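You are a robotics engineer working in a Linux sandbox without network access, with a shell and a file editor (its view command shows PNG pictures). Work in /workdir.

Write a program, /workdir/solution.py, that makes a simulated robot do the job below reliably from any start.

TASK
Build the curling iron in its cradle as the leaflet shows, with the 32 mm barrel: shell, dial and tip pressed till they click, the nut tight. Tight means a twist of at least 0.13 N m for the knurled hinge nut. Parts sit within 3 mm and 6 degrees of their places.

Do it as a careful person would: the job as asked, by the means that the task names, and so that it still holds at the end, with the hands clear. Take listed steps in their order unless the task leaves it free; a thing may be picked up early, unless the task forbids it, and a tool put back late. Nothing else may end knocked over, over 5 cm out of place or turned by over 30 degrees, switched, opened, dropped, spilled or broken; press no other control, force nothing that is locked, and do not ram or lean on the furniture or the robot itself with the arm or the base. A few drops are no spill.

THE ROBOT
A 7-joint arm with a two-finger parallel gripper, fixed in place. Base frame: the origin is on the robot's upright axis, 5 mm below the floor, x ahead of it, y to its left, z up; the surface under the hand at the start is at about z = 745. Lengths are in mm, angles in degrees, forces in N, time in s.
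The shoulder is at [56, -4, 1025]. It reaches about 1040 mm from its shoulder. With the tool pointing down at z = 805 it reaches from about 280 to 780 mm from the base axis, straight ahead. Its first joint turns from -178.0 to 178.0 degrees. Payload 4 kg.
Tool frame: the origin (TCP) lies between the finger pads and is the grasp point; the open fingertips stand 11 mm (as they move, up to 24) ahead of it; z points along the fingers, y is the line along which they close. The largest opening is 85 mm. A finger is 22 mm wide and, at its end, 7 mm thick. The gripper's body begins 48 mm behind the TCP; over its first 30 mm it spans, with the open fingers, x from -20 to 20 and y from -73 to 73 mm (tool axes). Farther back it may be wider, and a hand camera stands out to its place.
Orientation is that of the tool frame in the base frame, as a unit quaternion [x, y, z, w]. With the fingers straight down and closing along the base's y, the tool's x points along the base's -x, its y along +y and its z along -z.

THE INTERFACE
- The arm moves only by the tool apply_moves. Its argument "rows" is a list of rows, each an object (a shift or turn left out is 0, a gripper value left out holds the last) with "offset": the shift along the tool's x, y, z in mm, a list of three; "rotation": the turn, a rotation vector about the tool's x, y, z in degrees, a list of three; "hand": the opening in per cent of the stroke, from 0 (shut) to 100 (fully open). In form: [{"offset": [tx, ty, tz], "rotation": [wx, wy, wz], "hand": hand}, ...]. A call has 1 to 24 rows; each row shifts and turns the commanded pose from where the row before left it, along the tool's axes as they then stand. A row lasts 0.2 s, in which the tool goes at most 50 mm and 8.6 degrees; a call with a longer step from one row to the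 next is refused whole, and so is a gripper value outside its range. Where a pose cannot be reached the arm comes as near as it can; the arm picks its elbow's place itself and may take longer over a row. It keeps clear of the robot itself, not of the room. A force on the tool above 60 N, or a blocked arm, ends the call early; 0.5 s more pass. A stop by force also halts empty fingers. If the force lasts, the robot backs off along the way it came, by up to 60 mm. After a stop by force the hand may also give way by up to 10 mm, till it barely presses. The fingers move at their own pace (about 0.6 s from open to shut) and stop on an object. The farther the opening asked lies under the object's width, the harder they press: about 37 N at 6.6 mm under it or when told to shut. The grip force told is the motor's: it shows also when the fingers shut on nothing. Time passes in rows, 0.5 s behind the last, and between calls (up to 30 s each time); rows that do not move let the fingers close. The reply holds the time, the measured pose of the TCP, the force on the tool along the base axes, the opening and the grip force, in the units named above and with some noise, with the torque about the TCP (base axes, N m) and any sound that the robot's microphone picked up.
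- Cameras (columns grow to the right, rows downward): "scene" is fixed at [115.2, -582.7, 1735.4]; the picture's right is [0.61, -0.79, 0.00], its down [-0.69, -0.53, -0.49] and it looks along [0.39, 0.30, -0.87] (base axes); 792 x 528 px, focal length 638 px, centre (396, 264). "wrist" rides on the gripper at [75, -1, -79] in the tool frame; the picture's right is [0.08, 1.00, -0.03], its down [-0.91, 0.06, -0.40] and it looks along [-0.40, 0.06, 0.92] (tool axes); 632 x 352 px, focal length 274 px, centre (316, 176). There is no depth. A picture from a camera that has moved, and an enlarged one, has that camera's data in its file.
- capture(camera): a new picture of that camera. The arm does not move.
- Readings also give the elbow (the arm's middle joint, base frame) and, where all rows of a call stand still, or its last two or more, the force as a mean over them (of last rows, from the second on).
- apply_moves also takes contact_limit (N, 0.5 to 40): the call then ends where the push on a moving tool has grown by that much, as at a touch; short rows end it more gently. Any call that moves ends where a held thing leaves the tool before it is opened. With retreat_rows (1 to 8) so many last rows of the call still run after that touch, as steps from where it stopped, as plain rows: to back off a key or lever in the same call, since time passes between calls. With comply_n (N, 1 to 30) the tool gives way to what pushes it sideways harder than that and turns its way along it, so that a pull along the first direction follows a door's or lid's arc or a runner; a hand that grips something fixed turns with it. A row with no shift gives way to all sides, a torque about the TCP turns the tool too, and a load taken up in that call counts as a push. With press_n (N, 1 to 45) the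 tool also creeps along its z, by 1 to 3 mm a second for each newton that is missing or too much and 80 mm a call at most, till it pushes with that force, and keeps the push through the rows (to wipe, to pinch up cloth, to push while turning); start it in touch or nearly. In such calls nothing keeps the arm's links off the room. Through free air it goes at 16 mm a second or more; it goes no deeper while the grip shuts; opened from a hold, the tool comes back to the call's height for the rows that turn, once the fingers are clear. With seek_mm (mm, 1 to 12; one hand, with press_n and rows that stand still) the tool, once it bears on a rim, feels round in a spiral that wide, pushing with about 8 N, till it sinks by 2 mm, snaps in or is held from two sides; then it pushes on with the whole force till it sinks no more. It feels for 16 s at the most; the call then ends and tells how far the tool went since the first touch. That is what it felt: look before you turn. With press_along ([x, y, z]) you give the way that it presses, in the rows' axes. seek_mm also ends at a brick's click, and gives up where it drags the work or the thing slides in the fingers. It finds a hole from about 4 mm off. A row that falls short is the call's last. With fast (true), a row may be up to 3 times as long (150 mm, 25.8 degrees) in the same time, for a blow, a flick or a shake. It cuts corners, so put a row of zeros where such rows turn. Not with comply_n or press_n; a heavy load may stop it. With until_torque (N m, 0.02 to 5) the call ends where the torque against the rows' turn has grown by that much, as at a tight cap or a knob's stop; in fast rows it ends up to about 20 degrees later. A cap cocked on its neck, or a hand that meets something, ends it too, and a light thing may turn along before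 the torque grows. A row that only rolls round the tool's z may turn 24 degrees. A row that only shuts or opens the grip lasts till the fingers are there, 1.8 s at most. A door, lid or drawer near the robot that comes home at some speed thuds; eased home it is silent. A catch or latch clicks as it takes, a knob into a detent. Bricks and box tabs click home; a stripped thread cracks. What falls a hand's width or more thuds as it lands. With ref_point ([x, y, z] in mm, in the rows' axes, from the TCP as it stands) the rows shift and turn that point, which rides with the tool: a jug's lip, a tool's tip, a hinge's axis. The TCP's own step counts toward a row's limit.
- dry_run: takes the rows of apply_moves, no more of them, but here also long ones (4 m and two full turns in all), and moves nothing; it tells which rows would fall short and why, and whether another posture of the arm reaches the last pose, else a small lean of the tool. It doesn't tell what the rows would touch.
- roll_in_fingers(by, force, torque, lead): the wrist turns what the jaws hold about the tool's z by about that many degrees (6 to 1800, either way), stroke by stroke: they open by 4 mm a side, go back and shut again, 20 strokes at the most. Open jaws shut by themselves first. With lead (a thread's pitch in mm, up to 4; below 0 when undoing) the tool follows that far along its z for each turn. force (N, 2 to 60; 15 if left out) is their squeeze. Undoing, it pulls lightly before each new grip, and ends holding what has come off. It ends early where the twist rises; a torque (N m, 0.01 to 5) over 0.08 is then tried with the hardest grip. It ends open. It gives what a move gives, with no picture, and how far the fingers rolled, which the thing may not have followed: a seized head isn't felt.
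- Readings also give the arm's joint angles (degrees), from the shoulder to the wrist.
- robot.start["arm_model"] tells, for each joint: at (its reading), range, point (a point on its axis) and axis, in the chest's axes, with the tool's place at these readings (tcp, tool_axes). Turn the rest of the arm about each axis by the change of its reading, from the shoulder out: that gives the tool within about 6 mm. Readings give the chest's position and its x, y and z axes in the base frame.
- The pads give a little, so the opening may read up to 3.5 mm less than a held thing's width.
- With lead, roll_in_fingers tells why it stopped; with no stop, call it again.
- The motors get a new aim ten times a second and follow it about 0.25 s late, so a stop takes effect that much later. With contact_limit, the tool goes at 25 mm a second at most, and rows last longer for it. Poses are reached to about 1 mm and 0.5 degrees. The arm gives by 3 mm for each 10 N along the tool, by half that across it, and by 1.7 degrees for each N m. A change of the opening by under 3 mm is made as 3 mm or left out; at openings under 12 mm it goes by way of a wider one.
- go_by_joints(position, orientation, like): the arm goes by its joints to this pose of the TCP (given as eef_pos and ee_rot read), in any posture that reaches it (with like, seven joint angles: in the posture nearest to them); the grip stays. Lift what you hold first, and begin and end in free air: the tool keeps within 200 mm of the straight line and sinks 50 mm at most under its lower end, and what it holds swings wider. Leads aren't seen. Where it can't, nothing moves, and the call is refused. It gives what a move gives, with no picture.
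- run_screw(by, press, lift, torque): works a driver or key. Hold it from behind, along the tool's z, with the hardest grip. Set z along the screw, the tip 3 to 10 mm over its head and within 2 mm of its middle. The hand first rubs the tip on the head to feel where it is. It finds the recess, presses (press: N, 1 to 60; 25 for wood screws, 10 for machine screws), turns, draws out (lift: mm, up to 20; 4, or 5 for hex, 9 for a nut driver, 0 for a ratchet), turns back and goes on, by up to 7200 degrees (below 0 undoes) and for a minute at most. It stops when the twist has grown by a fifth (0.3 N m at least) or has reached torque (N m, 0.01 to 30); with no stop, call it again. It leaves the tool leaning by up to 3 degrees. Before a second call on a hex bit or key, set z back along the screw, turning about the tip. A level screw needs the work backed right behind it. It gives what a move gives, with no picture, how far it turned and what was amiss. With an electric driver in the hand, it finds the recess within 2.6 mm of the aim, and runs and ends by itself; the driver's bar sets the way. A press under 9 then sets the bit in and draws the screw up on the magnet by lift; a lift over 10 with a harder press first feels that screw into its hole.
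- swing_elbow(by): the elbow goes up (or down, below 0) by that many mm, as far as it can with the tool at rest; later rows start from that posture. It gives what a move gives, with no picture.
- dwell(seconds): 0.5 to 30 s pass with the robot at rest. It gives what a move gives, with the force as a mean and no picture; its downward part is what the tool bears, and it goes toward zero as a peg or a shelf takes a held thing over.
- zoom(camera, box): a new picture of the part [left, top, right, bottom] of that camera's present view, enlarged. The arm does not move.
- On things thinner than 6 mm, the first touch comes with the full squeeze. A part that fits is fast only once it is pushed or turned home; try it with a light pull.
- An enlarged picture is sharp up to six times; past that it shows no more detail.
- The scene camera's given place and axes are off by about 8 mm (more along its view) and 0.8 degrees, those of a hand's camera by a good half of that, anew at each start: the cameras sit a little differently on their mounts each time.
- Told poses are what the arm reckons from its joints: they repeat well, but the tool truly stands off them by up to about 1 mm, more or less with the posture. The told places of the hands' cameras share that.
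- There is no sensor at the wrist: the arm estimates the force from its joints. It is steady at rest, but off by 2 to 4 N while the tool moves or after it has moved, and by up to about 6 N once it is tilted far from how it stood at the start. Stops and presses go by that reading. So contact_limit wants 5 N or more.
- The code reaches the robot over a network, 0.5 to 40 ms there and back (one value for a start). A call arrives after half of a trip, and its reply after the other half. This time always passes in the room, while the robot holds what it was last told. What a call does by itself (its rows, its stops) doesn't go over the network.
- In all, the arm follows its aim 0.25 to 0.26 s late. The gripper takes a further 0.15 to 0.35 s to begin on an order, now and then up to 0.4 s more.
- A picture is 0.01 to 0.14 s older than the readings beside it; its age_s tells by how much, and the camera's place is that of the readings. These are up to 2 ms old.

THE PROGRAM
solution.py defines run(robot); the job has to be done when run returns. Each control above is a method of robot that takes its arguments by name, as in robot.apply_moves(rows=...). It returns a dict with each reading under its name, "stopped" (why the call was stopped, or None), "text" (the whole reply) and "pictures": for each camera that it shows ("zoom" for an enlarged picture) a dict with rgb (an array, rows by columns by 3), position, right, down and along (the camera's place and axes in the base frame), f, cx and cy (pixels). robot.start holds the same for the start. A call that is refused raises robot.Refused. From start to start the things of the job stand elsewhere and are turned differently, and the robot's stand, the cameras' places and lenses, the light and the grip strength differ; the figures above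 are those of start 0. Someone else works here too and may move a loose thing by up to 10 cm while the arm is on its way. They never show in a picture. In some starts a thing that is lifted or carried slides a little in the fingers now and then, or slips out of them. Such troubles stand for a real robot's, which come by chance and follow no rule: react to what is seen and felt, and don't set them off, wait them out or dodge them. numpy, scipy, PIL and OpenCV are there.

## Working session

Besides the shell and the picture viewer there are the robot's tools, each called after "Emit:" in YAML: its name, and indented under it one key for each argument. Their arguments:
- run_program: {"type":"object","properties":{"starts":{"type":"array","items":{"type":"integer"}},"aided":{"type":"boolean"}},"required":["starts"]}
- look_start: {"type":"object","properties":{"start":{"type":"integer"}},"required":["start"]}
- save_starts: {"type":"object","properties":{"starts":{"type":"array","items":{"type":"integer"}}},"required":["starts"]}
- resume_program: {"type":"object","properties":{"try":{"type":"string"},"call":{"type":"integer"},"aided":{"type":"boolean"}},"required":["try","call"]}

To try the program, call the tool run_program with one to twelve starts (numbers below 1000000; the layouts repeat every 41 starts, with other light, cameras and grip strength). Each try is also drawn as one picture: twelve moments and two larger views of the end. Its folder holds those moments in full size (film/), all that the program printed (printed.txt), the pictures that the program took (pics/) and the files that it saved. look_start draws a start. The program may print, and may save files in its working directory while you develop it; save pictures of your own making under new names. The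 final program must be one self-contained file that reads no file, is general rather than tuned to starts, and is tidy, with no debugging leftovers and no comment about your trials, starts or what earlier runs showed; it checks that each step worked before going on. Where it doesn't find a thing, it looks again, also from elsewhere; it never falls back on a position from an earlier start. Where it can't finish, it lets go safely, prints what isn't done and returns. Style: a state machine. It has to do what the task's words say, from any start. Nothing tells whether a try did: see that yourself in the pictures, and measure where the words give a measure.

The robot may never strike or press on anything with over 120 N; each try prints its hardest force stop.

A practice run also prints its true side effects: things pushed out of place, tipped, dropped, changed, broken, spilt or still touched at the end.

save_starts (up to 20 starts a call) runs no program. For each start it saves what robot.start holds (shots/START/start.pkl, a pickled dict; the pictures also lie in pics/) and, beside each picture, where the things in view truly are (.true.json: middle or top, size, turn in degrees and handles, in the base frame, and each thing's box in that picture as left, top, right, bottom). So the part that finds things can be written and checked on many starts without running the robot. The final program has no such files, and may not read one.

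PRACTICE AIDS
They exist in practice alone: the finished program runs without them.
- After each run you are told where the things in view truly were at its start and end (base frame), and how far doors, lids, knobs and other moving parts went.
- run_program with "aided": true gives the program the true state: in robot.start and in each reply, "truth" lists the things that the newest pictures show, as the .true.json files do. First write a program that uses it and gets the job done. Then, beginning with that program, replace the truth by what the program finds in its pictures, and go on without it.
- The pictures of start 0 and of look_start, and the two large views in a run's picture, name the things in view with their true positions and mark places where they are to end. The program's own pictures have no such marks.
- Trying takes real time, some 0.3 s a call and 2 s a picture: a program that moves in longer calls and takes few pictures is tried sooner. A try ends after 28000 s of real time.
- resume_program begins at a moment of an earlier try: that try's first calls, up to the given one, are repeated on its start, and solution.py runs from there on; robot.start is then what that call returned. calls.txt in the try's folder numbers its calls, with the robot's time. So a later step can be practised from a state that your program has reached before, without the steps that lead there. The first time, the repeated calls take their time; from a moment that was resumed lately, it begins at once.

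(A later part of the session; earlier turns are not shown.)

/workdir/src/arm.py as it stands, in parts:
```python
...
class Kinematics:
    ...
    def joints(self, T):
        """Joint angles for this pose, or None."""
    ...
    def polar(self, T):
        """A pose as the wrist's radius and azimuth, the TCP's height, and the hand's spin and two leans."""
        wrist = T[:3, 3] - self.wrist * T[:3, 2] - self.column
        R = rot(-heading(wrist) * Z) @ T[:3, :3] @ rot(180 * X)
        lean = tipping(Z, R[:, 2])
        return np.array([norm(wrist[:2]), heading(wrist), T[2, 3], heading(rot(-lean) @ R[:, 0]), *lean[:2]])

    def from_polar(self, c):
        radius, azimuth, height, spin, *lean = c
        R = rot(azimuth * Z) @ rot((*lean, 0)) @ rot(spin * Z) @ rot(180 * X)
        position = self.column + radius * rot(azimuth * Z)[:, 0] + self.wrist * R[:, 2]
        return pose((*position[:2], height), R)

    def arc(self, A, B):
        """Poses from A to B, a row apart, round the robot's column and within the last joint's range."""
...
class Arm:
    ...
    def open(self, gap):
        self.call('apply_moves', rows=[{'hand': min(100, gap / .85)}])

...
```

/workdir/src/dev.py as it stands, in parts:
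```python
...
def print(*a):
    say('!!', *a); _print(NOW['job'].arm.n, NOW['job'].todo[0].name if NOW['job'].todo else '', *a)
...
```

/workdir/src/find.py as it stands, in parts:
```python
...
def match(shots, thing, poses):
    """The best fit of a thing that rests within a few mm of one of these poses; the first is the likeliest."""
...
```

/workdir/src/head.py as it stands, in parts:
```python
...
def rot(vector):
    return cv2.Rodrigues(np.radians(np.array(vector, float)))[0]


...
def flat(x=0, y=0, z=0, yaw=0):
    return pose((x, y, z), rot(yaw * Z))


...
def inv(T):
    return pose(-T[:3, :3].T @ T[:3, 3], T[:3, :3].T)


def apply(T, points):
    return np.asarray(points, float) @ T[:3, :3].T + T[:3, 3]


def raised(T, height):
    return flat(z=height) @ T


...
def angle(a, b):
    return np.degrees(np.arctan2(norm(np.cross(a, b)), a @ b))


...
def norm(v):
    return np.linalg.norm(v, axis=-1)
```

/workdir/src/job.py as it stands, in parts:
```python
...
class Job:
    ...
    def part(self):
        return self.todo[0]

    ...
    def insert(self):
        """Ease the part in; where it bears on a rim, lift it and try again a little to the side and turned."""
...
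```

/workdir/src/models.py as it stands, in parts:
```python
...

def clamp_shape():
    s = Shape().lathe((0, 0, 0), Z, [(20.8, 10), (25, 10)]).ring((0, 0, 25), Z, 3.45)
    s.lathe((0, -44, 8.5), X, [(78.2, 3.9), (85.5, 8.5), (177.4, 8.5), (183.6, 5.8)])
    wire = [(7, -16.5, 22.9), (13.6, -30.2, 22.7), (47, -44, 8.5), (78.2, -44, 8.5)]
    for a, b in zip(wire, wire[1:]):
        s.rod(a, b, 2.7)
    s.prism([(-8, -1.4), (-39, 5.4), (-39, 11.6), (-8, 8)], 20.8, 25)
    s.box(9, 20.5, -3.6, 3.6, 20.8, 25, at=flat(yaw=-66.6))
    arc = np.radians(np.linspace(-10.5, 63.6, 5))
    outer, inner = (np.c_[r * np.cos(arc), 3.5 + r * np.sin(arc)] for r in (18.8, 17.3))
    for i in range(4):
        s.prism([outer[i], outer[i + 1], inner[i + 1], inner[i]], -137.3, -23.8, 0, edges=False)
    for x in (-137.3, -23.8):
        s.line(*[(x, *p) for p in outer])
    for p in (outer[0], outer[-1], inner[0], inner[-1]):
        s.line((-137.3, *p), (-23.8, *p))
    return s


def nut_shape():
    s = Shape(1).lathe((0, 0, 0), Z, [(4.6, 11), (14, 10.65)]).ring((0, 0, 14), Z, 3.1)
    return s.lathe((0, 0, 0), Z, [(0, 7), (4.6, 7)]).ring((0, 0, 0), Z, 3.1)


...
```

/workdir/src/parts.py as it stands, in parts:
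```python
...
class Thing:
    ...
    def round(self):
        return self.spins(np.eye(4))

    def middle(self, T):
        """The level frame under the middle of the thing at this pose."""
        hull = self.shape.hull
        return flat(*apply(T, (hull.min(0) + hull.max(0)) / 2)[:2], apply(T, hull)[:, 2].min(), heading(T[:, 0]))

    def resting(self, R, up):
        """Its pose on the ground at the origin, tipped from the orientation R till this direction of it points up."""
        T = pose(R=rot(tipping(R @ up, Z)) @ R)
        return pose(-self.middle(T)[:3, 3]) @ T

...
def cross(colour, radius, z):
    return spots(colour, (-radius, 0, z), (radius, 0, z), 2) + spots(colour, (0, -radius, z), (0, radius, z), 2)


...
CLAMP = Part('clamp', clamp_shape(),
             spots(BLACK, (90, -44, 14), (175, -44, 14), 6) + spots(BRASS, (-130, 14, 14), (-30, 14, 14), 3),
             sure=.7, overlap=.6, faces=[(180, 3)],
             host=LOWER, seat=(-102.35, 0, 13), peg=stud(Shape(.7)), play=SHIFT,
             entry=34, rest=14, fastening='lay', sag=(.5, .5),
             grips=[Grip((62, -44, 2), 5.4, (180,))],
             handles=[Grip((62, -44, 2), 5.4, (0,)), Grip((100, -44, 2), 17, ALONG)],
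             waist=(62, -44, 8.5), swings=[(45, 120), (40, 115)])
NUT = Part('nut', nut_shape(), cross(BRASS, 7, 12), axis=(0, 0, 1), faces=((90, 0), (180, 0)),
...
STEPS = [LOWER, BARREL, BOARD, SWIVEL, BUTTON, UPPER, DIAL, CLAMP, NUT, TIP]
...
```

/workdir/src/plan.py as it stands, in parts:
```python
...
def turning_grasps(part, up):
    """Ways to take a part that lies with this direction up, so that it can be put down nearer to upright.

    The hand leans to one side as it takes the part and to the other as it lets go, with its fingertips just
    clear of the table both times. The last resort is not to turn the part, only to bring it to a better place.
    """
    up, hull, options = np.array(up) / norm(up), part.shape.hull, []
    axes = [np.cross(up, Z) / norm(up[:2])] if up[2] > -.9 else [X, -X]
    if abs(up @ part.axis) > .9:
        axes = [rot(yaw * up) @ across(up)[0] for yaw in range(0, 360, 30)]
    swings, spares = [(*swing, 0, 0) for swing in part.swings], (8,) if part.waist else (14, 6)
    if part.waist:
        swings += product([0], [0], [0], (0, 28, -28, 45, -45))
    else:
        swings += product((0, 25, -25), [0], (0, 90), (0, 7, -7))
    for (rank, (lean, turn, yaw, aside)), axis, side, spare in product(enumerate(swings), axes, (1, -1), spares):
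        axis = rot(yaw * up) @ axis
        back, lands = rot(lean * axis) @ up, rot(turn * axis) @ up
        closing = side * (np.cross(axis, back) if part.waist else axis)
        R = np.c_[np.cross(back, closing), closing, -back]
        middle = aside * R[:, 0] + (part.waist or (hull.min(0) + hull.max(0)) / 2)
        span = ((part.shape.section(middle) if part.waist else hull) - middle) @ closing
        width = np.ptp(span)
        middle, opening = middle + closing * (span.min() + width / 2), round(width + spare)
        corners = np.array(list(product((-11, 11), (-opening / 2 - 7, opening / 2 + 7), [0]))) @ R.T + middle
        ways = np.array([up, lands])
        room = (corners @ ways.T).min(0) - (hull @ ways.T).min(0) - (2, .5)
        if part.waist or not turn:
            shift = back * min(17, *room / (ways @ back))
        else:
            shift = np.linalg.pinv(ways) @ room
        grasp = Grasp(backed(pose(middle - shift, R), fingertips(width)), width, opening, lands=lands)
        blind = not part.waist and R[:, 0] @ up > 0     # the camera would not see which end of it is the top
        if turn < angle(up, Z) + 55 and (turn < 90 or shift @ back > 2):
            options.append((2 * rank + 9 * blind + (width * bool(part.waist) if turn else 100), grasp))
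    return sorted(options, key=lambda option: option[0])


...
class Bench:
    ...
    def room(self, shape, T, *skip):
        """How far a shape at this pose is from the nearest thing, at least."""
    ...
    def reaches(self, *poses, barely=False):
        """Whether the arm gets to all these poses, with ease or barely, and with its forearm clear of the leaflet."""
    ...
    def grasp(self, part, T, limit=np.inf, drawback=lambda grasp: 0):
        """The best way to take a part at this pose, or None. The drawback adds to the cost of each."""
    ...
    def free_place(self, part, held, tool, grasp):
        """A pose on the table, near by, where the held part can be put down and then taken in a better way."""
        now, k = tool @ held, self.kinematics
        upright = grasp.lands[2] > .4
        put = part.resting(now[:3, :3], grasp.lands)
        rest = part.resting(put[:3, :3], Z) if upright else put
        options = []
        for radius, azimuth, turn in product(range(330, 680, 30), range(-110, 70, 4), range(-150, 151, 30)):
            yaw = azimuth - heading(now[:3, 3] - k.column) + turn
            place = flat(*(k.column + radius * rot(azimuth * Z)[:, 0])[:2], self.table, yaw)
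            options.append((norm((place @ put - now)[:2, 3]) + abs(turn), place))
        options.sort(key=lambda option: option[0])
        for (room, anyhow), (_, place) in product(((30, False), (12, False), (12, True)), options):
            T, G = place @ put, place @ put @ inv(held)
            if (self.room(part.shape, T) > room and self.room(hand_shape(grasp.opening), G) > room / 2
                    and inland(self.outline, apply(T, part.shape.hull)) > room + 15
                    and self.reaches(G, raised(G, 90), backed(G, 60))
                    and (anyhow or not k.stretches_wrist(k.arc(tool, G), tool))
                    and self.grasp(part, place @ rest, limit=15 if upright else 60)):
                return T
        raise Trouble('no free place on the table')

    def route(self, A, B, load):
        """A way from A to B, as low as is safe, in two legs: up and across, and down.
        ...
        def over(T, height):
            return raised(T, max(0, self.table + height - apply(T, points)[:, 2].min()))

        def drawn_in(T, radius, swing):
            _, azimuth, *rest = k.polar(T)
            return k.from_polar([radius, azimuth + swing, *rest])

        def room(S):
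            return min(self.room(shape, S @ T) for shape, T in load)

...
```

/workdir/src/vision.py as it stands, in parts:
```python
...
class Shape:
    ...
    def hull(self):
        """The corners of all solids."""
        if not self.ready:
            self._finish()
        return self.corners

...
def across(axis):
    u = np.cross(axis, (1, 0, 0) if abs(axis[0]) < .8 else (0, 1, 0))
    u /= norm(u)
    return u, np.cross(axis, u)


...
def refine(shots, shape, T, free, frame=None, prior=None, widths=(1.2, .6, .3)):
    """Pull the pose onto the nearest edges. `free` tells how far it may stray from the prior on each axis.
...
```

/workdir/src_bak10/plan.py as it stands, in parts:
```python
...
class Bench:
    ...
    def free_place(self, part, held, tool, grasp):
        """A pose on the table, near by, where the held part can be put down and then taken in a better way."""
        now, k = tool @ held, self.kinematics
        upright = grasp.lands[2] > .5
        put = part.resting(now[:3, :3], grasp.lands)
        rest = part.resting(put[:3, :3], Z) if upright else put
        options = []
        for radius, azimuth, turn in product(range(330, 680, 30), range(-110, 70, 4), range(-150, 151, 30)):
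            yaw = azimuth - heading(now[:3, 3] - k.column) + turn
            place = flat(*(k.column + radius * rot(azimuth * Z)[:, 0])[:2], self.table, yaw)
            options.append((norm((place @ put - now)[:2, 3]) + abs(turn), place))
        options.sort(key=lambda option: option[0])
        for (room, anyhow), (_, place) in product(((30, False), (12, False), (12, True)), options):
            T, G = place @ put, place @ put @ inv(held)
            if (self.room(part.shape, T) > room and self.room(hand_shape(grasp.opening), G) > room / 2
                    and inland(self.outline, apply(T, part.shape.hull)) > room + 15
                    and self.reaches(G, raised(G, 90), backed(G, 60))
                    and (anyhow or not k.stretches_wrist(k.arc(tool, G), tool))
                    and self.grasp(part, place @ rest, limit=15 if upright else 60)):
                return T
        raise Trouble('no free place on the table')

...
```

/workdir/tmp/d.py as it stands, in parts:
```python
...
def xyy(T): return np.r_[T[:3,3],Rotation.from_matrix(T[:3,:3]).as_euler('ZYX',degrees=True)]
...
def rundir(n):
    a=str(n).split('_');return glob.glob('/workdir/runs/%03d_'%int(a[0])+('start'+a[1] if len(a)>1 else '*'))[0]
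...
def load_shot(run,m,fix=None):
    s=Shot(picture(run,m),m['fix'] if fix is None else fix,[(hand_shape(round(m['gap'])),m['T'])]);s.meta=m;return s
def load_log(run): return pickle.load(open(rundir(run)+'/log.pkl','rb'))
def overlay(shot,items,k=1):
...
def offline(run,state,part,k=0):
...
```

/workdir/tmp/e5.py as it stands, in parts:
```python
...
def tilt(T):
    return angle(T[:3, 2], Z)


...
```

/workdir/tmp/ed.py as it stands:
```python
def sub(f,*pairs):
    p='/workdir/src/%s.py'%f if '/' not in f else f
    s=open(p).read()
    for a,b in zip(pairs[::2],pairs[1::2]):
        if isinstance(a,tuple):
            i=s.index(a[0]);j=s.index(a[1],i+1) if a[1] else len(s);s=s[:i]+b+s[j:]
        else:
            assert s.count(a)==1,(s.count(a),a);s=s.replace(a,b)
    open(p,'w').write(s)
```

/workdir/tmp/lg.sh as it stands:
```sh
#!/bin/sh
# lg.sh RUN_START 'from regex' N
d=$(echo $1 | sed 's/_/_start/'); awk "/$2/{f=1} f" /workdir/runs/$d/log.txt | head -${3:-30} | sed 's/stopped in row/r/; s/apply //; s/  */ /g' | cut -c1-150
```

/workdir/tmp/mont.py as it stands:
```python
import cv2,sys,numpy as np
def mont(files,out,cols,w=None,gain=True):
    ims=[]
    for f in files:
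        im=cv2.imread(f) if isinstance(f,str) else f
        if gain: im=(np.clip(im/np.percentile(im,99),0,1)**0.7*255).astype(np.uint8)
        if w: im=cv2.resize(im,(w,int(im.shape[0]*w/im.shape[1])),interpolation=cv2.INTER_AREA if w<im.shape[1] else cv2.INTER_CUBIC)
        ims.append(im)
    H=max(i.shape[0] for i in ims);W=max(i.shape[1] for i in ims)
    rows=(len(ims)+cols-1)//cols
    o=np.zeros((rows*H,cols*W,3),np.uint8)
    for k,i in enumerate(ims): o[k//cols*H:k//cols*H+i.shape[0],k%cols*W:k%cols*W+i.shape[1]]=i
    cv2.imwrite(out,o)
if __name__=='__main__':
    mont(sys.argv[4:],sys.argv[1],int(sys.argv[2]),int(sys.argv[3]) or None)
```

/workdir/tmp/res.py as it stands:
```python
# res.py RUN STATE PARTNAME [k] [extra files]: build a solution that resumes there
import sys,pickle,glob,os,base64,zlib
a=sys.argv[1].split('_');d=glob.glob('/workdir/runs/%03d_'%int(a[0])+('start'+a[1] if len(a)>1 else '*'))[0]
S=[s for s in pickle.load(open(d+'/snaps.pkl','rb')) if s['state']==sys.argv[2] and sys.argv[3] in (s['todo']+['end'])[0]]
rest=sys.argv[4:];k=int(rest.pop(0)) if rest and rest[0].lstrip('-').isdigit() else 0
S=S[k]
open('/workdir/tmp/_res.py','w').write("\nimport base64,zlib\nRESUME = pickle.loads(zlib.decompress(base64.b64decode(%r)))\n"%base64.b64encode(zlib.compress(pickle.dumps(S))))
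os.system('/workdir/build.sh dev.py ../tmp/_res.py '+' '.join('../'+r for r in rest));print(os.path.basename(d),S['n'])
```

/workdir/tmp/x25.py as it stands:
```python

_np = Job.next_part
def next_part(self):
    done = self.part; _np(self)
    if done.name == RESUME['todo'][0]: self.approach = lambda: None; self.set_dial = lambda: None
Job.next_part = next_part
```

Emit:
resume_program:
  try: "083_start2"
  call: 696
  aided: true

```text
start 2: the program ran to its end; ended at 946 s after 59 calls; force stops 0; side effects: none; picture: runs/084_start2/film.png
truly, at the start (base frame, mm): lower handle shell middle [357.0, -253.0, 763.0], turned -27.0 degrees; medium barrel middle [485.0, 352.0, 755.0], turned 91.0 degrees; control board middle [376.0, -341.0, 756.0], turned -44.0 degrees; cord swivel middle [512.0, -389.0, 747.0], turned -114.0 degrees; power button middle [462.0, 499.0, 748.0], turned -158.0 degrees; iron clamp middle [307.0, 35.0, 752.0], turned -85.0 degrees; upper handle shell middle [376.0, -559.0, 747.0], turned -157.0 degrees; heat dial middle [439.0, 143.0, 745.0], turned -97.0 degrees; knurled hinge nut middle [588.0, -192.0, 745.0], turned -18.0 degrees; cool tip middle [348.0, 448.0, 754.0], turned -143.0 degrees
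truly, at the end (base frame, mm): lower handle shell middle [526.0, -83.0, 780.0], turned -93.0 degrees; medium barrel middle [535.0, 61.0, 773.0], turned -95.0 degrees; cord swivel middle [522.0, -182.0, 772.0], turned -93.0 degrees; power button middle [525.0, -126.0, 785.0], turned -72.0 degrees; iron clamp middle [344.0, 6.0, 750.0], turned -102.0 degrees; upper handle shell middle [526.0, -97.0, 781.0], turned -93.0 degrees; heat dial middle [528.0, -67.0, 797.0], turned -92.0 degrees; knurled hinge nut middle [588.0, -192.0, 745.0], turned -18.0 degrees; cool tip middle [348.0, 448.0, 754.0], turned -143.0 degrees; leaflet middle [758.0, -151.0, 871.0], turned -82.0 degrees
748 clamp set_down: no free way
749 clamp set_down: no free way
749 clamp set_down: no free way
749 clamp set_down: no free way
749 clamp set_down: no free way
749 clamp set_down: no free way
749 clamp set_down: no free way
749 clamp set_down: no free way
755 clamp Not done: clamp, nut, tip.
cpu 52
```

```bash
cd /workdir && tmp/lg.sh 084_2 LOOK_FOR 14; cat > tmp/q75.py <<'E'
exec(open('/workdir/tmp/d.py').read())
j=offline('084_2','set_down','clamp');b=j.bench;k=j.arm.kinematics
T=b.free_place(CLAMP,j.held,j.arm.aim,j.grasp);B=raised(T@inv(j.held),20);A=j.arm.aim
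print(k.polar(A),k.polar(B))
load=j.load()
for h in (0,20,60,120,280):
    a,c=raised(A,h),raised(B,h)
    print(h,b.reaches(a,barely=True),b.reaches(c,barely=True),k.joints(c))
    path=k.arc(a,c)
    print('  room',[round(min(b.room(s,S@K) for s,K in load)) for S in path])
    print('  low',[round(min(apply(S@K,s.hull)[:,2].min() for s,K in load)-b.table) for S in path])
for S in k.arc(raised(A,60),raised(B,60))[::3]: print(k.polar(S),k.joints(S))
E
python3 tmp/q75.py
```

```text
696 t848 cpu1 LOOK_FOR_PART clamp 
 #0 locate clamp 2 0.13 [-0.83 0.36 -0. 0. 0. 0.56]
 #1 locate clamp 2 0.37 [-6.89 0.56 0. 0. 0. 0.11]
 #2 locate clamp 2 0.31 [ 3.43 0.99 -0.01 -0. -0. 0.95]
 #3 locate clamp 2 0.91 [ 0.08 0.15 0.13 -0.01 0. -0.15]
727 t877 cpu4 APPROACH clamp 
 #4 sight clamp 3 0.75 [-0.86 0.16 -0.12 -0.04 0. -0.79]
 #5 sight clamp 3 0.87 [-0.04 -0.1 -0.06 -0.06 0. -1.1 ]
740 t892 cpu4 TAKE clamp polar [538. -9. 767. 89. 2. 45.] final False opening 14 width 5.64979641237159
 747 F [1.82, -0.87, 1.87] gap 5.8 
748 t900 cpu4 SET_DOWN clamp 
!! set_down: no free way
748 t900 cpu10 RECOVER clamp 
749 t907 cpu10 SET_DOWN clamp 
[538.26  -9.   791.97  88.96   2.1   44.9 ] [ 326.68  -84.49  817.07 -164.79   71.45   22.39]
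0 True True [-93.75  65.38 -11.56 125.09 -71.47  61.58 -85.98]
  room [35, 33, 33, 30, 18, 9, -1, -3, -1, 0, 2, 3, 5, 5, 6, 7, 9, 11, 11, 12, 14, 15, 19, 22, 25, 28, 31, 34, 38, 42, 45, 48, 50, 47, 46, 43, 42, 39, 37, 35, 34, 34, 37, 37, 35, 36, 40, 45, 46, 51, 50]
  low [24, 21, 16, 9, 1, -6, -13, -20, -26, -33, -39, -46, -52, -58, -64, -70, -76, -82, -87, -93, -98, -103, -107, -112, -116, -119, -122, -125, -127, -129, -130, -130, -130, -129, -127, -124, -121, -116, -111, -105, -98, -89, -80, -70, -59, -47, -34, -20, -5, 10, 20]
20 True True [-93.32  61.95 -11.19 126.35 -71.34  62.95 -87.87]
  room [35, 36, 34, 36, 24, 9, -1, -4, -4, -3, -3, -3, -3, -3, -3, -4, -3, -2, 1, 2, 4, 7, 10, 14, 16, 17, 21, 25, 26, 28, 31, 35, 41, 47, 51, 53, 52, 50, 50, 49, 49, 48, 47, 47, 43, 43, 43, 48, 49, 50, 50]
  low [44, 41, 36, 29, 21, 14, 7, 0, -6, -13, -19, -26, -32, -38, -44, -50, -56, -62, -67, -73, -78, -83, -87, -92, -96, -99, -102, -105, -107, -109, -110, -110, -110, -109, -107, -104, -101, -96, -91, -85, -78, -69, -60, -50, -39, -27, -14, 0, 15, 30, 40]
60 True True [-92.56  54.93 -10.45 128.27 -70.72  65.91 -92.44]
  room [48, 42, 42, 43, 35, 30, 27, 27, 14, 8, -2, -10, -3, -4, -4, -4, -4, -4, -3, -3, -3, -3, -3, 3, 9, 14, 20, 26, 31, 33, 36, 40, 42, 42, 44, 48, 48, 52, 55, 57, 58, 60, 60, 60, 60, 58, 57, 59, 59, 60, 60]
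  low [84, 81, 76, 69, 61, 54, 47, 40, 34, 27, 21, 14, 8, 2, -4, -10, -16, -22, -27, -33, -38, -43, -47, -52, -56, -59, -62, -65, -67, -69, -70, -70, -70, -69, -67, -64, -61, -56, -51, -45, -38, -29, -20, -10, 1, 13, 26, 40, 55, 70, 80]
120 True True [ -91.63   44.16   -9.37  129.53  -69.24   70.93 -101.03]
  room [60, 60, 60, 60, 60, 60, 35, 33, 37, 34, 30, 15, 8, -1, 4, -2, -8, -8, -8, -7, -1, -9, -2, -1, 2, 11, 20, 31, 39, 44, 50, 56, 58, 58, 59, 60, 60, 60, 60, 60, 60, 60, 60, 60, 60, 60, 60, 60, 60, 60, 60]
  low [144, 141, 136, 129, 121, 114, 107, 100, 94, 87, 81, 74, 68, 62, 56, 50, 44, 38, 33, 27, 22, 17, 13, 8, 4, 1, -2, -5, -7, -9, -10, -10, -10, -9, -7, -4, -1, 4, 9, 15, 22, 31, 40, 50, 61, 73, 86, 100, 115, 130, 140]
280 False True [ -90.57   18.56   -7.3   123.28  -66.35   86.35 -129.38]
  room [60, 60, 60, 60, 60, 60, 60, 60, 60, 60, 60, 60, 60, 60, 60, 60, 60, 60, 60, 60, 60, 60, 60, 60, 60, 60, 60, 60, 60, 60, 60, 60, 60, 60, 60, 60, 60, 60, 60, 60, 60, 60, 60, 60, 60, 60, 60, 60, 60, 60, 60]
  low [304, 301, 296, 289, 281, 274, 267, 260, 254, 247, 241, 234, 228, 222, 216, 210, 204, 198, 193, 187, 182, 177, 173, 168, 164, 161, 158, 155, 153, 151, 150, 150, 150, 151, 153, 156, 159, 164, 169, 175, 182, 191, 200, 210, 221, 233, 246, 260, 275, 290, 300]
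[534.11 -10.48 852.46  83.98   3.46  44.46] [-10.87  49.    -0.38  87.49  -2.84  88.01  85.25]
[521.67 -14.92 853.94  69.05   7.54  43.14] [-15.61  47.41  -0.86  90.22  -6.35  85.72  71.89]
[509.22 -19.36 855.41  54.13  11.62  41.81] [-20.38  46.    -1.37  92.91  -9.91  83.41  58.77]
[496.78 -23.8  856.89  39.2   15.7   40.49] [-25.18  44.78  -1.91  95.59 -13.55  81.1   45.9 ]
[484.33 -28.24 858.37  24.27  19.78  39.16] [-30.    43.76  -2.46  98.26 -17.28  78.8   33.34]
[471.88 -32.68 859.84   9.35  23.86  37.84] [-34.85  42.95  -3.03 100.88 -21.11  76.57  21.1 ]
[459.44 -37.12 861.32  -5.58  27.94  36.52] [-39.71  42.36  -3.62 103.51 -25.07  74.38   9.24]
[446.99 -41.56 862.8  -20.5   32.02  35.19] [-44.6   42.01  -4.23 106.13 -29.16  72.28  -2.22]
[434.55 -46.   864.27 -35.43  36.1   33.87] [-49.52  41.91  -4.86 108.73 -33.38  70.32 -13.27]
[422.1  -50.44 865.75 -50.36  40.17  32.54] [-54.46  42.1   -5.52 111.31 -37.73  68.53 -23.88]
[409.66 -54.89 867.23 -65.28  44.25  31.22] [-59.41  42.59  -6.19 113.85 -42.21  66.98 -34.02]
[397.21 -59.33 868.7  -80.21  48.33  29.9 ] [-64.37  43.4   -6.86 116.34 -46.8   65.7  -43.7 ]
[384.76 -63.77 870.18 -95.14  52.41  28.57] [-69.35  44.55  -7.54 118.73 -51.4   64.78 -52.97]
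[ 372.32  -68.21  871.66 -110.06   56.49   27.25] [-74.34  46.07  -8.24 121.04 -55.98  64.23 -61.85]
[ 359.87  -72.65  873.14 -124.99   60.57   25.92] [-79.32  47.97  -8.89 123.24 -60.43  64.1  -70.42]
[ 347.43  -77.09  874.61 -139.91   64.65   24.6 ] [-84.28  50.25  -9.5  125.28 -64.63  64.42 -78.76]
[ 334.98  -81.53  876.09 -154.84   68.73   23.28] [-89.25  52.93 -10.09 127.14 -68.45  65.19 -86.97]
```

```bash
cd /workdir && cat > tmp/e43.py <<'E'
import sys; sys.path.insert(0,'/workdir/tmp')
from ed import sub
sub('plan',("        def drawn_in(T, radius, swing):","            across = [T for P"),
"""        def beside(T, radius, swing, lean):
            own, azimuth, height, spin, *leans = k.polar(T)
            return k.from_polar([radius or own, azimuth + swing, height, spin, *np.multiply(leans, lean)])

        def room(S):
            return min(apply(S, points)[:, 2].min() - self.table, *(self.room(shape, S @ T) for shape, T in load))

        leans = (1, 0) if min(tilt(A), tilt(B)) < 155 else (1,)
        detours = product((False, True), (0, -15, 15), (40, 60, 85, 130, 200, 300), (None, 500, 420, 340), leans)
        for anyhow, swing, height, radius, lean in detours:
            stops = [over(A, height), over(B, height)]
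            ends = [(max(room(S), 4) - 3, S[:3, 3]) for S in stops]
            if radius or not lean:
                stops[1:1] = [over(beside(T, radius, swing, lean), height) for T in stops]
""")
E
python3 tmp/e43.py; cat >> tmp/q75.py <<'E'
t=time.time();p=b.route(A,B,load)[0];print(time.time()-t)
for S in p[::4]: print(k.polar(S),k.joints(S),round(min(apply(S@K,s.hull)[:,2].min() for s,K in load)-b.table))
E
python3 tmp/q75.py | tail -n +34; python3 tmp/res.py 083_2 look_for_part clamp tmp/x25.py
```

```text
1.15018630027771
[538.26  -9.   822.13  88.96   2.1   44.9 ] [-9.29 52.58 -0.21 86.96 -1.68 85.38 89.87] 55
[493.91  -9.   866.46  88.96   1.32  28.06] [-9.34 38.72 -0.26 94.06 -1.1  75.29 89.59] 83
[434.78  -9.   885.36  88.96   0.26   5.61] [ -9.36  27.69  -0.22 102.75  -0.18  55.17  89.21] 83
[420.   -14.39 890.09  70.83  -0.    -0.  ] [-14.75  25.54  -0.2  105.1    0.11  49.36  70.91] 85
[420.   -21.58 890.09  46.66  -0.    -0.  ] [-21.93  25.54  -0.2  105.1    0.11  49.35  46.75] 85
[420.   -28.77 890.09  22.5   -0.    -0.  ] [-29.12  25.54  -0.2  105.1    0.11  49.35  22.58] 85
[420.   -35.96 890.09  -1.67  -0.     0.  ] [-36.31  25.55  -0.2  105.1    0.11  49.36  -1.59] 85
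[420.   -43.15 890.09 -25.84  -0.     0.  ] [-43.5   25.55  -0.2  105.1    0.11  49.36 -25.76] 85
[420.   -50.34 890.09 -50.    -0.     0.  ] [-50.69  25.55  -0.2  105.09   0.11  49.36 -49.93] 85
[420.   -57.53 890.09 -74.17  -0.     0.  ] [-57.88  25.55  -0.2  105.09   0.11  49.36 -74.09] 85
[420.   -64.72 890.09 -98.33   0.     0.  ] [-65.07  25.55  -0.2  105.09   0.11  49.36 -98.26] 85
[ 420.    -71.91  890.09 -122.5     0.      0.  ] [ -72.26   25.55   -0.2   105.09    0.11   49.36 -122.42] 85
[ 420.    -79.1   890.09 -146.67    0.      0.  ] [ -79.45   25.55   -0.2   105.09    0.11   49.36 -146.58] 85
[ 411.52  -84.49  889.36 -164.79    6.5     2.04] [ -85.71   24.96   -1.37  106.89   -7.69   50.45 -159.83] 82
[ 377.58  -84.49  886.43 -164.79   32.48   10.18] [ -88.92   27.71   -5.67  116.69  -38.33   53.28 -137.47] 76
[ 343.65  -84.49  883.51 -164.79   58.46   18.32] [ -91.42   42.12   -9.16  126.4   -64.37   59.92 -107.41] 79
083_start2 696
```

Emit:
resume_program:
  try: "083_start2"
  call: 696
  aided: true

```text
start 2: the program ran to its end; ended at 1647 s after 781 calls; force stops 0; side effects: none; picture: runs/085_start2/film.png
truly, at the start (base frame, mm): lower handle shell middle [357.0, -253.0, 763.0], turned -27.0 degrees; medium barrel middle [485.0, 352.0, 755.0], turned 91.0 degrees; control board middle [376.0, -341.0, 756.0], turned -44.0 degrees; cord swivel middle [512.0, -389.0, 747.0], turned -114.0 degrees; power button middle [462.0, 499.0, 748.0], turned -158.0 degrees; iron clamp middle [307.0, 35.0, 752.0], turned -85.0 degrees; upper handle shell middle [376.0, -559.0, 747.0], turned -157.0 degrees; heat dial middle [439.0, 143.0, 745.0], turned -97.0 degrees; knurled hinge nut middle [588.0, -192.0, 745.0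], turned -18.0 degrees; cool tip middle [348.0, 448.0, 754.0], turned -143.0 degrees
truly, at the end (base frame, mm): lower handle shell middle [526.0, -83.0, 780.0], turned -93.0 degrees; medium barrel middle [535.0, 61.0, 773.0], turned -95.0 degrees; cord swivel middle [522.0, -182.0, 772.0], turned -93.0 degrees; power button middle [525.0, -126.0, 785.0], turned -72.0 degrees; iron clamp middle [390.0, -153.0, 760.0], turned -76.0 degrees; upper handle shell middle [526.0, -97.0, 781.0], turned -93.0 degrees; heat dial middle [528.0, -67.0, 797.0], turned -92.0 degrees; knurled hinge nut middle [588.0, -192.0, 745.0], turned -18.0 degrees; cool tip middle [348.0, 448.0, 754.0], turned -143.0 degrees; leaflet middle [758.0, -151.0, 871.0], turned -82.0 degrees
934 clamp approach: the clamp is no longer where it was
1123 clamp approach: the clamp cannot be reached
1300 clamp approach: the clamp cannot be reached
1476 clamp approach: the clamp cannot be reached
1477 clamp Not done: clamp, nut, tip.
cpu 175
```

```bash
cd /workdir && tmp/lg.sh 085_2 'TAKE' 14; python3 - <<'E'
exec(open('/workdir/tmp/d.py').read())
d=rundir('085_2');fs=sorted(glob.glob(d+'/film/*'));print([os.path.basename(f) for f in fs])
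E
```

```text
737 t889 cpu4 TAKE clamp polar [538. -9. 767. 89. 2. 45.] final False opening 14 width 5.64979641237159
 742 F [1.03, -0.8, 1.93] gap 5.8 
743 t895 cpu4 SET_DOWN clamp 
751 t921 cpu7 INSPECT clamp 
751 t921 cpu7 APPROACH clamp 
751 t921 cpu7 LOOK_FOR_PART clamp 
 #6 locate clamp 2 0.40 [ 7.79 -1.84 -0.01 0. -0. -0.74]
 #7 locate clamp 2 0.41 [ 0.65 1.15 0.02 -0. 0. 0.13]
 #8 locate clamp 2 0.41 [-1.36 -0.3 -0.01 -0. 0. -0.38]
 #9 locate clamp 2 0.35 [-2.49 -2.81 0.12 0.02 0. 0.44]
 #10 locate clamp 2 0.43 [ 1.04 6.87 -0.04 -0.04 -0. -0.81]
 #11 locate clamp 2 0.30 [ 40.42 -34.45 -2.1 -9.37 0. -178.8 ]
 #12 locate clamp 2 0.48 [-2.17 2.39 0.01 -0. 0. -1.11]
 #13 locate clamp 2 0.59 [ 1.86 0.06 0. -0. 0. 0.77]
['00_847s.png', '01_893s.png', '02_940s.png', '03_1043s.png', '04_1099s.png', '05_1157s.png', '06_1219s.png', '07_1288s.png', '08_1356s.png', '09_1521s.png', '10_1602s.png', '11_1647s.png']
```

View /workdir/runs/085_start2/film.png

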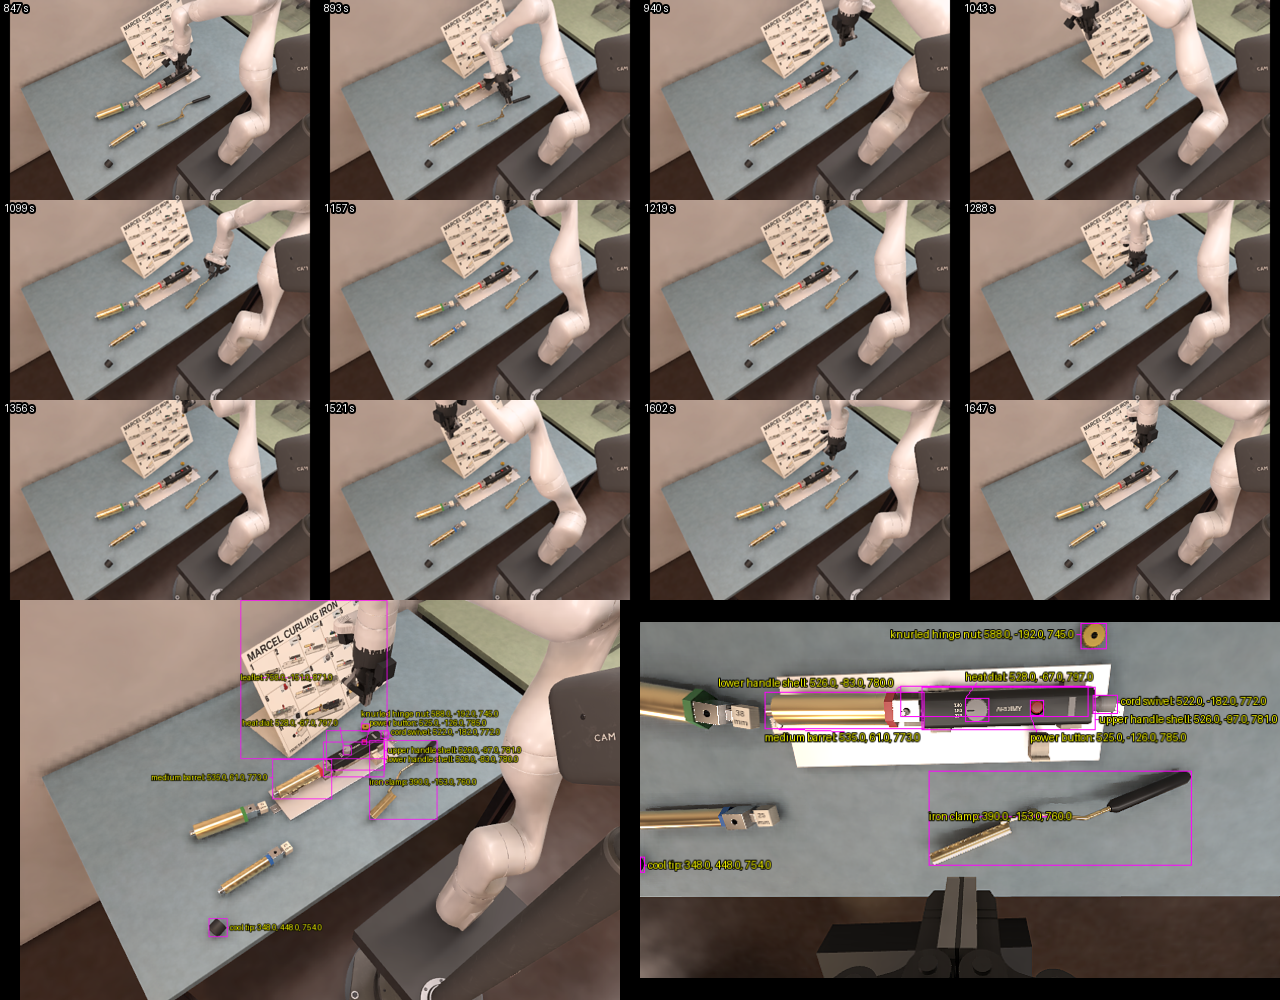

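```bash
cd /workdir && cat > tmp/q76.py <<'E'
exec(open('/workdir/tmp/d.py').read())
from scipy.spatial import ConvexHull
L=load_log('085_2');print([t for e in L for t in e['truth'] or [] if 'clamp' in t['name']][-1])
for i,e in enumerate(L):
    if e['name']=='clamp' and e['share']>.62 and i>5: print(i,e['tag'],'%.2f'%e['share'],xyy(e['T']))
def faces(shape,com):
    H=ConvexHull(shape.hull);out=[]
    for s,eq in zip(H.simplices,H.equations):
        n=eq[:3];h=-(n@com+eq[3]);p=com+h*n
        on=shape.hull[abs(shape.hull@n+eq[3])<.25];u,v=across(n)
        poly=cv2.convexHull(np.float32(np.c_[on@u,on@v]));m=cv2.pointPolygonTest(poly,(p@u,p@v),True)
        if m>0 and not any(angle(n,o[0])<4 for o in out): out.append((n,h,m))
    return [(round(np.degrees(np.arctan2(-n[1],-n[2]))),round(np.degrees(np.arcsin(n[0])),1),round(h,1),round(m,1)) for n,h,m in out]
for com in ((0,-8,12),(15,-13,12),(30,-18,12),(45,-22,11),(60,-27,11)): print(com,str(faces(CLAMP.shape,np.array(com))).replace('np.float64',''))
E
python3 tmp/q76.py
```

```text
{'name': 'iron clamp', 'centre': [390.0, -153.0, 760.0], 'size': [320.0, 72.0, 27.0], 'yaw': -76.0, 'tilt': 94, 'foot_top_z': [684.0, 836.0]}
28 locate 0.79 [ 524.3   -27.27  772.37 -109.2     3.   -180.  ]
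46 locate 0.64 [555.16  -5.81 745.89 -92.32   0.     0.  ]
52 locate 0.68 [560.44   4.89 737.8  -92.63  -0.     0.  ]
93 locate 0.65 [540.95  44.08 746.29 -79.09  -0.    -0.  ]
118 locate 0.69 [560.35   3.52 737.74 -92.6   -0.     0.  ]
125 locate 0.71 [544.02 -26.16 745.84 -83.96   0.    -0.  ]
(0, -8, 12) [(-179, (0.1), (13.4), 5.0), (-97, (14.9), (18.8), 7.7), (108, (-14.8), (22.8), 5.4), (0, (-0.0), (12.0), 11.6)]
(15, -13, 12) [(-97, (14.9), (19.7), 7.7), (-179, (3.1), (13.1), 9.0), (108, (-14.8), (22.0), 6.0), (0, (-0.0), (12.0), 10.8)]
(30, -18, 12) [(-97, (14.9), (20.7), 7.6), (-179, (3.1), (12.4), 13.9), (108, (-14.8), (21.2), 1.2), (0, (-0.0), (12.0), 10.1)]
(45, -22, 11) [(-97, (14.9), (20.8), 6.4), (-179, (3.1), (12.6), 11.2), (0, (-0.0), (11.0), 10.3)]
(60, -27, 11) [(-97, (14.9), (21.7), 5.8), (-179, (3.1), (11.9), 7.4), (0, (-0.0), (11.0), 9.5)]
```

```bash
cd /workdir && cat > tmp/q77.py <<'E'
exec(open('/workdir/tmp/d.py').read())
run='085_2';L=load_log(run);tr=[t for e in L for t in e['truth'] or [] if 'clamp' in t['name']][-1]
b=offline(run,'look_for_part','clamp').bench
es=[e for e in L[6:] if e['name']=='clamp' and norm(CLAMP.middle(e['T'])[:2,3]-tr['centre'][:2])<40][:6]
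shots=[load_shot(run,m) for e in es[::2] for m in e['shots']];print(len(shots))
best=[]
for r,p in ((-97,14.9),(108,-14.8),(94,-15)):
    R=rot(p*Y)@rot(r*X);F=CLAMP.resting(R,R[2])
    for dy in (-6,0,6):
        f=match(shots,CLAMP,[flat(*tr['centre'][:2],b.table,tr['yaw']+dy)@F])
        g=refine(shots,CLAMP.shape,f.pose,(5,5,5,9,5,5),widths=(3,2,1.2,.6));print(r,dy,'%.2f %.2f'%(f.share,g.share),xyy(g.pose));best.append(g)
g=max(best,key=lambda g:g.share);H=CLAMP.shape.hull;z=apply(g.pose,H)[:,2]-b.table;print(H[z<z.min()+1.2],z.min())
mont([overlay(s,[(CLAMP.shape,g.pose)]) for s in shots[:4]],'/workdir/tmp/a.png',2,gain=False)
E
python3 tmp/q77.py
```

```text
6
-97 -6 0.37 0.62 [ 367.44 -132.82  746.89  -77.39   17.47  -94.45]
-97 0 0.82 0.93 [ 369.08 -133.32  749.03  -75.41   14.55  -94.06]
-97 6 0.34 0.43 [ 368.89 -136.41  746.77  -67.85   12.86  -85.96]
108 -6 0.44 0.41 [ 390.86 -123.28  768.93  -80.34  -15.25  100.83]
108 0 0.30 0.37 [ 388.91 -123.04  770.57  -76.03  -12.39  104.1 ]
108 6 0.21 0.28 [ 387.35 -123.35  772.48  -72.95  -15.71  107.95]
94 -6 0.53 0.44 [ 398.97 -122.43  769.39  -81.07  -14.22   92.7 ]
94 0 0.40 0.33 [ 388.01 -129.06  770.94  -77.09  -13.27   98.24]
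94 6 0.31 0.35 [ 389.2  -122.53  771.04  -73.49  -12.13   97.32]
[[  0.    10.    25.  ]
 [  5.     8.66  25.  ]
 [-23.8   18.49   0.07]
 [-23.8   18.62   6.12]
 [-23.8   18.62   6.12]] -1.2785900221936117
```

View /workdir/tmp/a.png

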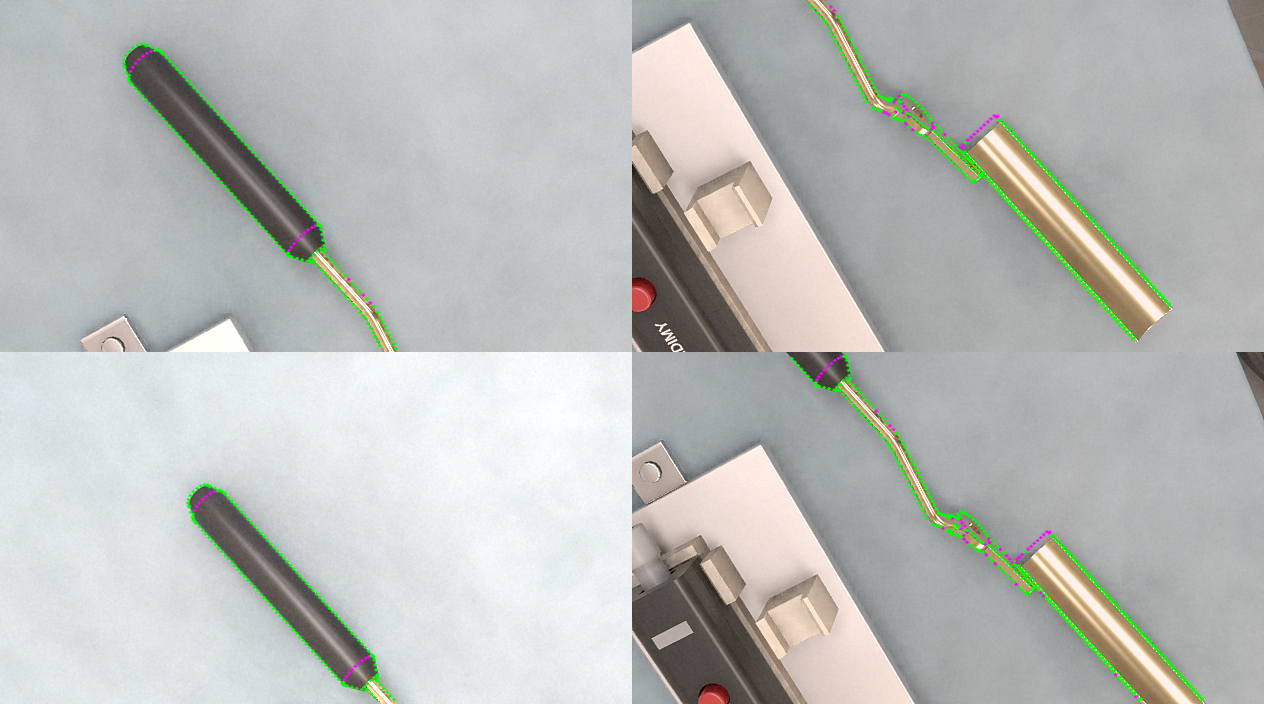

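```bash
cd /workdir && cat >> tmp/q77.py <<'E'
src=open('/workdir/src/models.py').read();src=src[src.index('def clamp_shape'):src.index('def nut_shape')]
L2=load_log('083_1');e2=[e for e in L2 if e['name']=='clamp' and e['tag'] in('sight','locate') and e['share']>.8][:3]
for a,b_ in ((-23.8,-137.3),(-26,-137.3),(-27,-137.3),(-28,-137.3),(-29,-137.3),(-28,-138.3),(-28,-136.3)):
    exec(src.replace('-23.8',str(a)).replace('-137.3',str(b_)));S=clamp_shape()
    print(a,b_,'%.3f'%refine(shots,S,g.pose,(1,1,1,1,1,1)).share,['%.3f'%refine([load_shot('083_1',m) for m in e['shots']],S,e['T'],(1,1,.2,0,0,1)).share for e in e2])
E
python3 tmp/q77.py | tail -7
```

```text
-23.8 -137.3 0.922 ['0.917', '0.890', '0.919']
-26 -137.3 0.927 ['0.923', '0.890', '0.919']
-27 -137.3 0.934 ['0.932', '0.903', '0.919']
-28 -137.3 0.936 ['0.930', '0.901', '0.919']
-29 -137.3 0.925 ['0.926', '0.901', '0.919']
-28 -138.3 0.936 ['0.934', '0.901', '0.919']
-28 -136.3 0.935 ['0.923', '0.901', '0.919']
```

```bash
cd /workdir && cat > tmp/e44.py <<'E'
import sys; sys.path.insert(0,'/workdir/tmp')
from ed import sub
s=open('/workdir/src/models.py').read();open('/workdir/src/models.py','w').write(s.replace('-23.8','-27.5'))
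sub('parts',"faces=[(180, 3)]","faces=((180, 3), (-94.5, 14.6))","swings=[(45, 120), (40, 115)])","swings=((40, 80), (30, 75)))")
sub('plan',"""    axes = [np.cross(up, Z) / norm(up[:2])] if up[2] > -.9 else [X, -X]
""","""    aims = [Z] if up[2] > -.9 else [T[2, :3] for T in part.tumbled if 80 < tilt(T) < 120]
    axes = [unit(np.cross(up, aim)) for aim in aims]
""","np.array(up) / norm(up), part","unit(up), part",
"(np.cross(axis, back) if part.waist else axis)","(unit(np.cross(X, back)) if part.waist else axis)",
"        if turn < angle(up, Z) + 55 and (turn < 90 or shift @ back > 2):\n","        if width > 8 or shift @ back > 2:       # the fingertips have to get past the middle of a wire\n",
"upright = grasp.lands[2] > .4","upright = grasp.lands[2] > .5")
open('/workdir/src/head.py','a').write('''
def unit(v):
    return np.array(v) / norm(v)

''')
E
python3 tmp/e44.py; tail -12 src/head.py; sed -n '/^def turning_grasps/,/^def between/p' src/plan.py; python3 - <<'E'
exec(open('/workdir/tmp/d.py').read())
for T in CLAMP.tumbled:
    for c,g in turning_grasps(CLAMP,tuple(T[2,:3].round(2)))[:6:2]: print(round(c),round(g.width,1),g.opening,round(tilt(T@g.tool)),g.lands,apply(inv(g.tool),CLAMP.waist))
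for p in STEPS:
    print(p.name,[len(turning_grasps(p,tuple(T[2,:3].round(2)))) for T in p.tumbled])
E
python3 tmp/res.py 083_2 look_for_part clamp tmp/x25.py
```

```text
    """The rotation vector of the least turn from the direction a to the direction b."""
    axis = np.cross(a, b)
    return axis * angle(a, b) / max(norm(axis), 1e-9)


def norm(v):
    return np.linalg.norm(v, axis=-1)


def unit(v):
    return np.array(v) / norm(v)

def turning_grasps(part, up):
    """Ways to take a part that lies with this direction up, so that it can be put down nearer to upright.

    The hand leans to one side as it takes the part and to the other as it lets go, with its fingertips just
    clear of the table both times. The last resort is not to turn the part, only to bring it to a better place.
    """
    up, hull, options = unit(up), part.shape.hull, []
    aims = [Z] if up[2] > -.9 else [T[2, :3] for T in part.tumbled if 80 < tilt(T) < 120]
    axes = [unit(np.cross(up, aim)) for aim in aims]
    if abs(up @ part.axis) > .9:
        axes = [rot(yaw * up) @ across(up)[0] for yaw in range(0, 360, 30)]
    swings, spares = [(*swing, 0, 0) for swing in part.swings], (8,) if part.waist else (14, 6)
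    if part.waist:
        swings += product([0], [0], [0], (0, 28, -28, 45, -45))
    else:
        swings += product((0, 25, -25), [0], (0, 90), (0, 7, -7))
    for (rank, (lean, turn, yaw, aside)), axis, side, spare in product(enumerate(swings), axes, (1, -1), spares):
        axis = rot(yaw * up) @ axis
        back, lands = rot(lean * axis) @ up, rot(turn * axis) @ up
        closing = side * (unit(np.cross(X, back)) if part.waist else axis)
        R = np.c_[np.cross(back, closing), closing, -back]
        middle = aside * R[:, 0] + (part.waist or (hull.min(0) + hull.max(0)) / 2)
        span = ((part.shape.section(middle) if part.waist else hull) - middle) @ closing
        width = np.ptp(span)
        middle, opening = middle + closing * (span.min() + width / 2), round(width + spare)
        corners = np.array(list(product((-11, 11), (-opening / 2 - 7, opening / 2 + 7), [0]))) @ R.T + middle
        ways = np.array([up, lands])
        room = (corners @ ways.T).min(0) - (hull @ ways.T).min(0) - (2, .5)
        if part.waist or not turn:
            shift = back * min(17, *room / (ways @ back))
        else:
            shift = np.linalg.pinv(ways) @ room
        grasp = Grasp(backed(pose(middle - shift, R), fingertips(width)), width, opening, lands=lands)
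        blind = not part.waist and R[:, 0] @ up > 0     # the camera would not see which end of it is the top
        if width > 8 or shift @ back > 2:       # the fingertips have to get past the middle of a wire
            options.append((2 * rank + 9 * blind + (width * bool(part.waist) if turn else 100), grasp))
    return sorted(options, key=lambda option: option[0])


def between(a, A, b, B):
6 5.6 14 140 [-0.25 -0.95 -0.16] [-0.    0.   21.12]
7 5.4 13 150 [-0.25 -0.94 -0.25] [ 0.    0.   18.78]
104 5.0 13 180 [-0.05  0.   -1.  ] [ 0.    0.   11.84]
6 5.6 14 140 [-0.06 -0.24  0.97] [ 0.   -0.   14.82]
7 5.4 13 150 [-0.08 -0.32  0.94] [ 0.    0.   10.42]
104 5.1 13 180 [-0.25 -0.96 -0.08] [0.  0.  7.3]
lower shell [14, 14, 14, 14, 56]
32 mm barrel [12, 12, 12, 12, 24]
board [14, 14]
swivel [96, 96]
button [96, 1152]
upper shell [12, 12, 24]
dial [96, 1152]
clamp [14, 14]
nut [96, 1152]
tip [1152, 1152]
083_start2 696
```

Emit:
resume_program:
  try: "083_start2"
  call: 696
  aided: true

```text
start 2: the program ran to its end; ended at 1058 s after 186 calls; force stops 0; side effects: none; picture: runs/086_start2/film.png
truly, at the start (base frame, mm): lower handle shell middle [357.0, -253.0, 763.0], turned -27.0 degrees; medium barrel middle [485.0, 352.0, 755.0], turned 91.0 degrees; control board middle [376.0, -341.0, 756.0], turned -44.0 degrees; cord swivel middle [512.0, -389.0, 747.0], turned -114.0 degrees; power button middle [462.0, 499.0, 748.0], turned -158.0 degrees; iron clamp middle [307.0, 35.0, 752.0], turned -85.0 degrees; upper handle shell middle [376.0, -559.0, 747.0], turned -157.0 degrees; heat dial middle [439.0, 143.0, 745.0], turned -97.0 degrees; knurled hinge nut middle [588.0, -192.0, 745.0], turned -18.0 degrees; cool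 tip middle [348.0, 448.0, 754.0], turned -143.0 degrees
truly, at the end (base frame, mm): lower handle shell middle [526.0, -83.0, 780.0], turned -92.0 degrees; medium barrel middle [532.0, 61.0, 773.0], turned -108.0 degrees; cord swivel middle [522.0, -182.0, 772.0], turned -92.0 degrees; power button middle [525.0, -127.0, 785.0], turned -71.0 degrees; iron clamp middle [512.0, -17.0, 782.0], turned -93.0 degrees; upper handle shell middle [525.0, -97.0, 781.0], turned -92.0 degrees; heat dial middle [527.0, -67.0, 797.0], turned -92.0 degrees; knurled hinge nut middle [588.0, -192.0, 745.0], turned -18.0 degrees; cool tip middle [348.0, 448.0, 754.0], turned -143.0 degrees; leaflet middle [758.0, -151.0, 871.0], turned -82.0 degrees; thick barrel middle [559.0, 283.0, 758.0], turned 70.0 degrees; thin barrel middle [413.0, 304.0, 753.0], turned 89.0 degrees
882 nut inspect: Can't get local object 'next_part.<locals>.<lambda>'
882 nut recover: Can't get local object 'next_part.<locals>.<lambda>'
882 nut recover: Can't get local object 'next_part.<locals>.<lambda>'
882 nut recover: Can't get local object 'next_part.<locals>.<lambda>'
882 nut recover: Can't get local object 'next_part.<locals>.<lambda>'
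882 nut recover: Can't get local object 'next_part.<locals>.<lambda>'
882 nut recover: Can't get local object 'next_part.<locals>.<lambda>'
882 nut recover: Can't get local object 'next_part.<locals>.<lambda>'
882 nut recover: Can't get local object 'next_part.<locals>.<lambda>'
882 nut finish: Can't get local object 'next_part.<locals>.<lambda>'
882 nut Not done: nut, tip.
cpu 25
```

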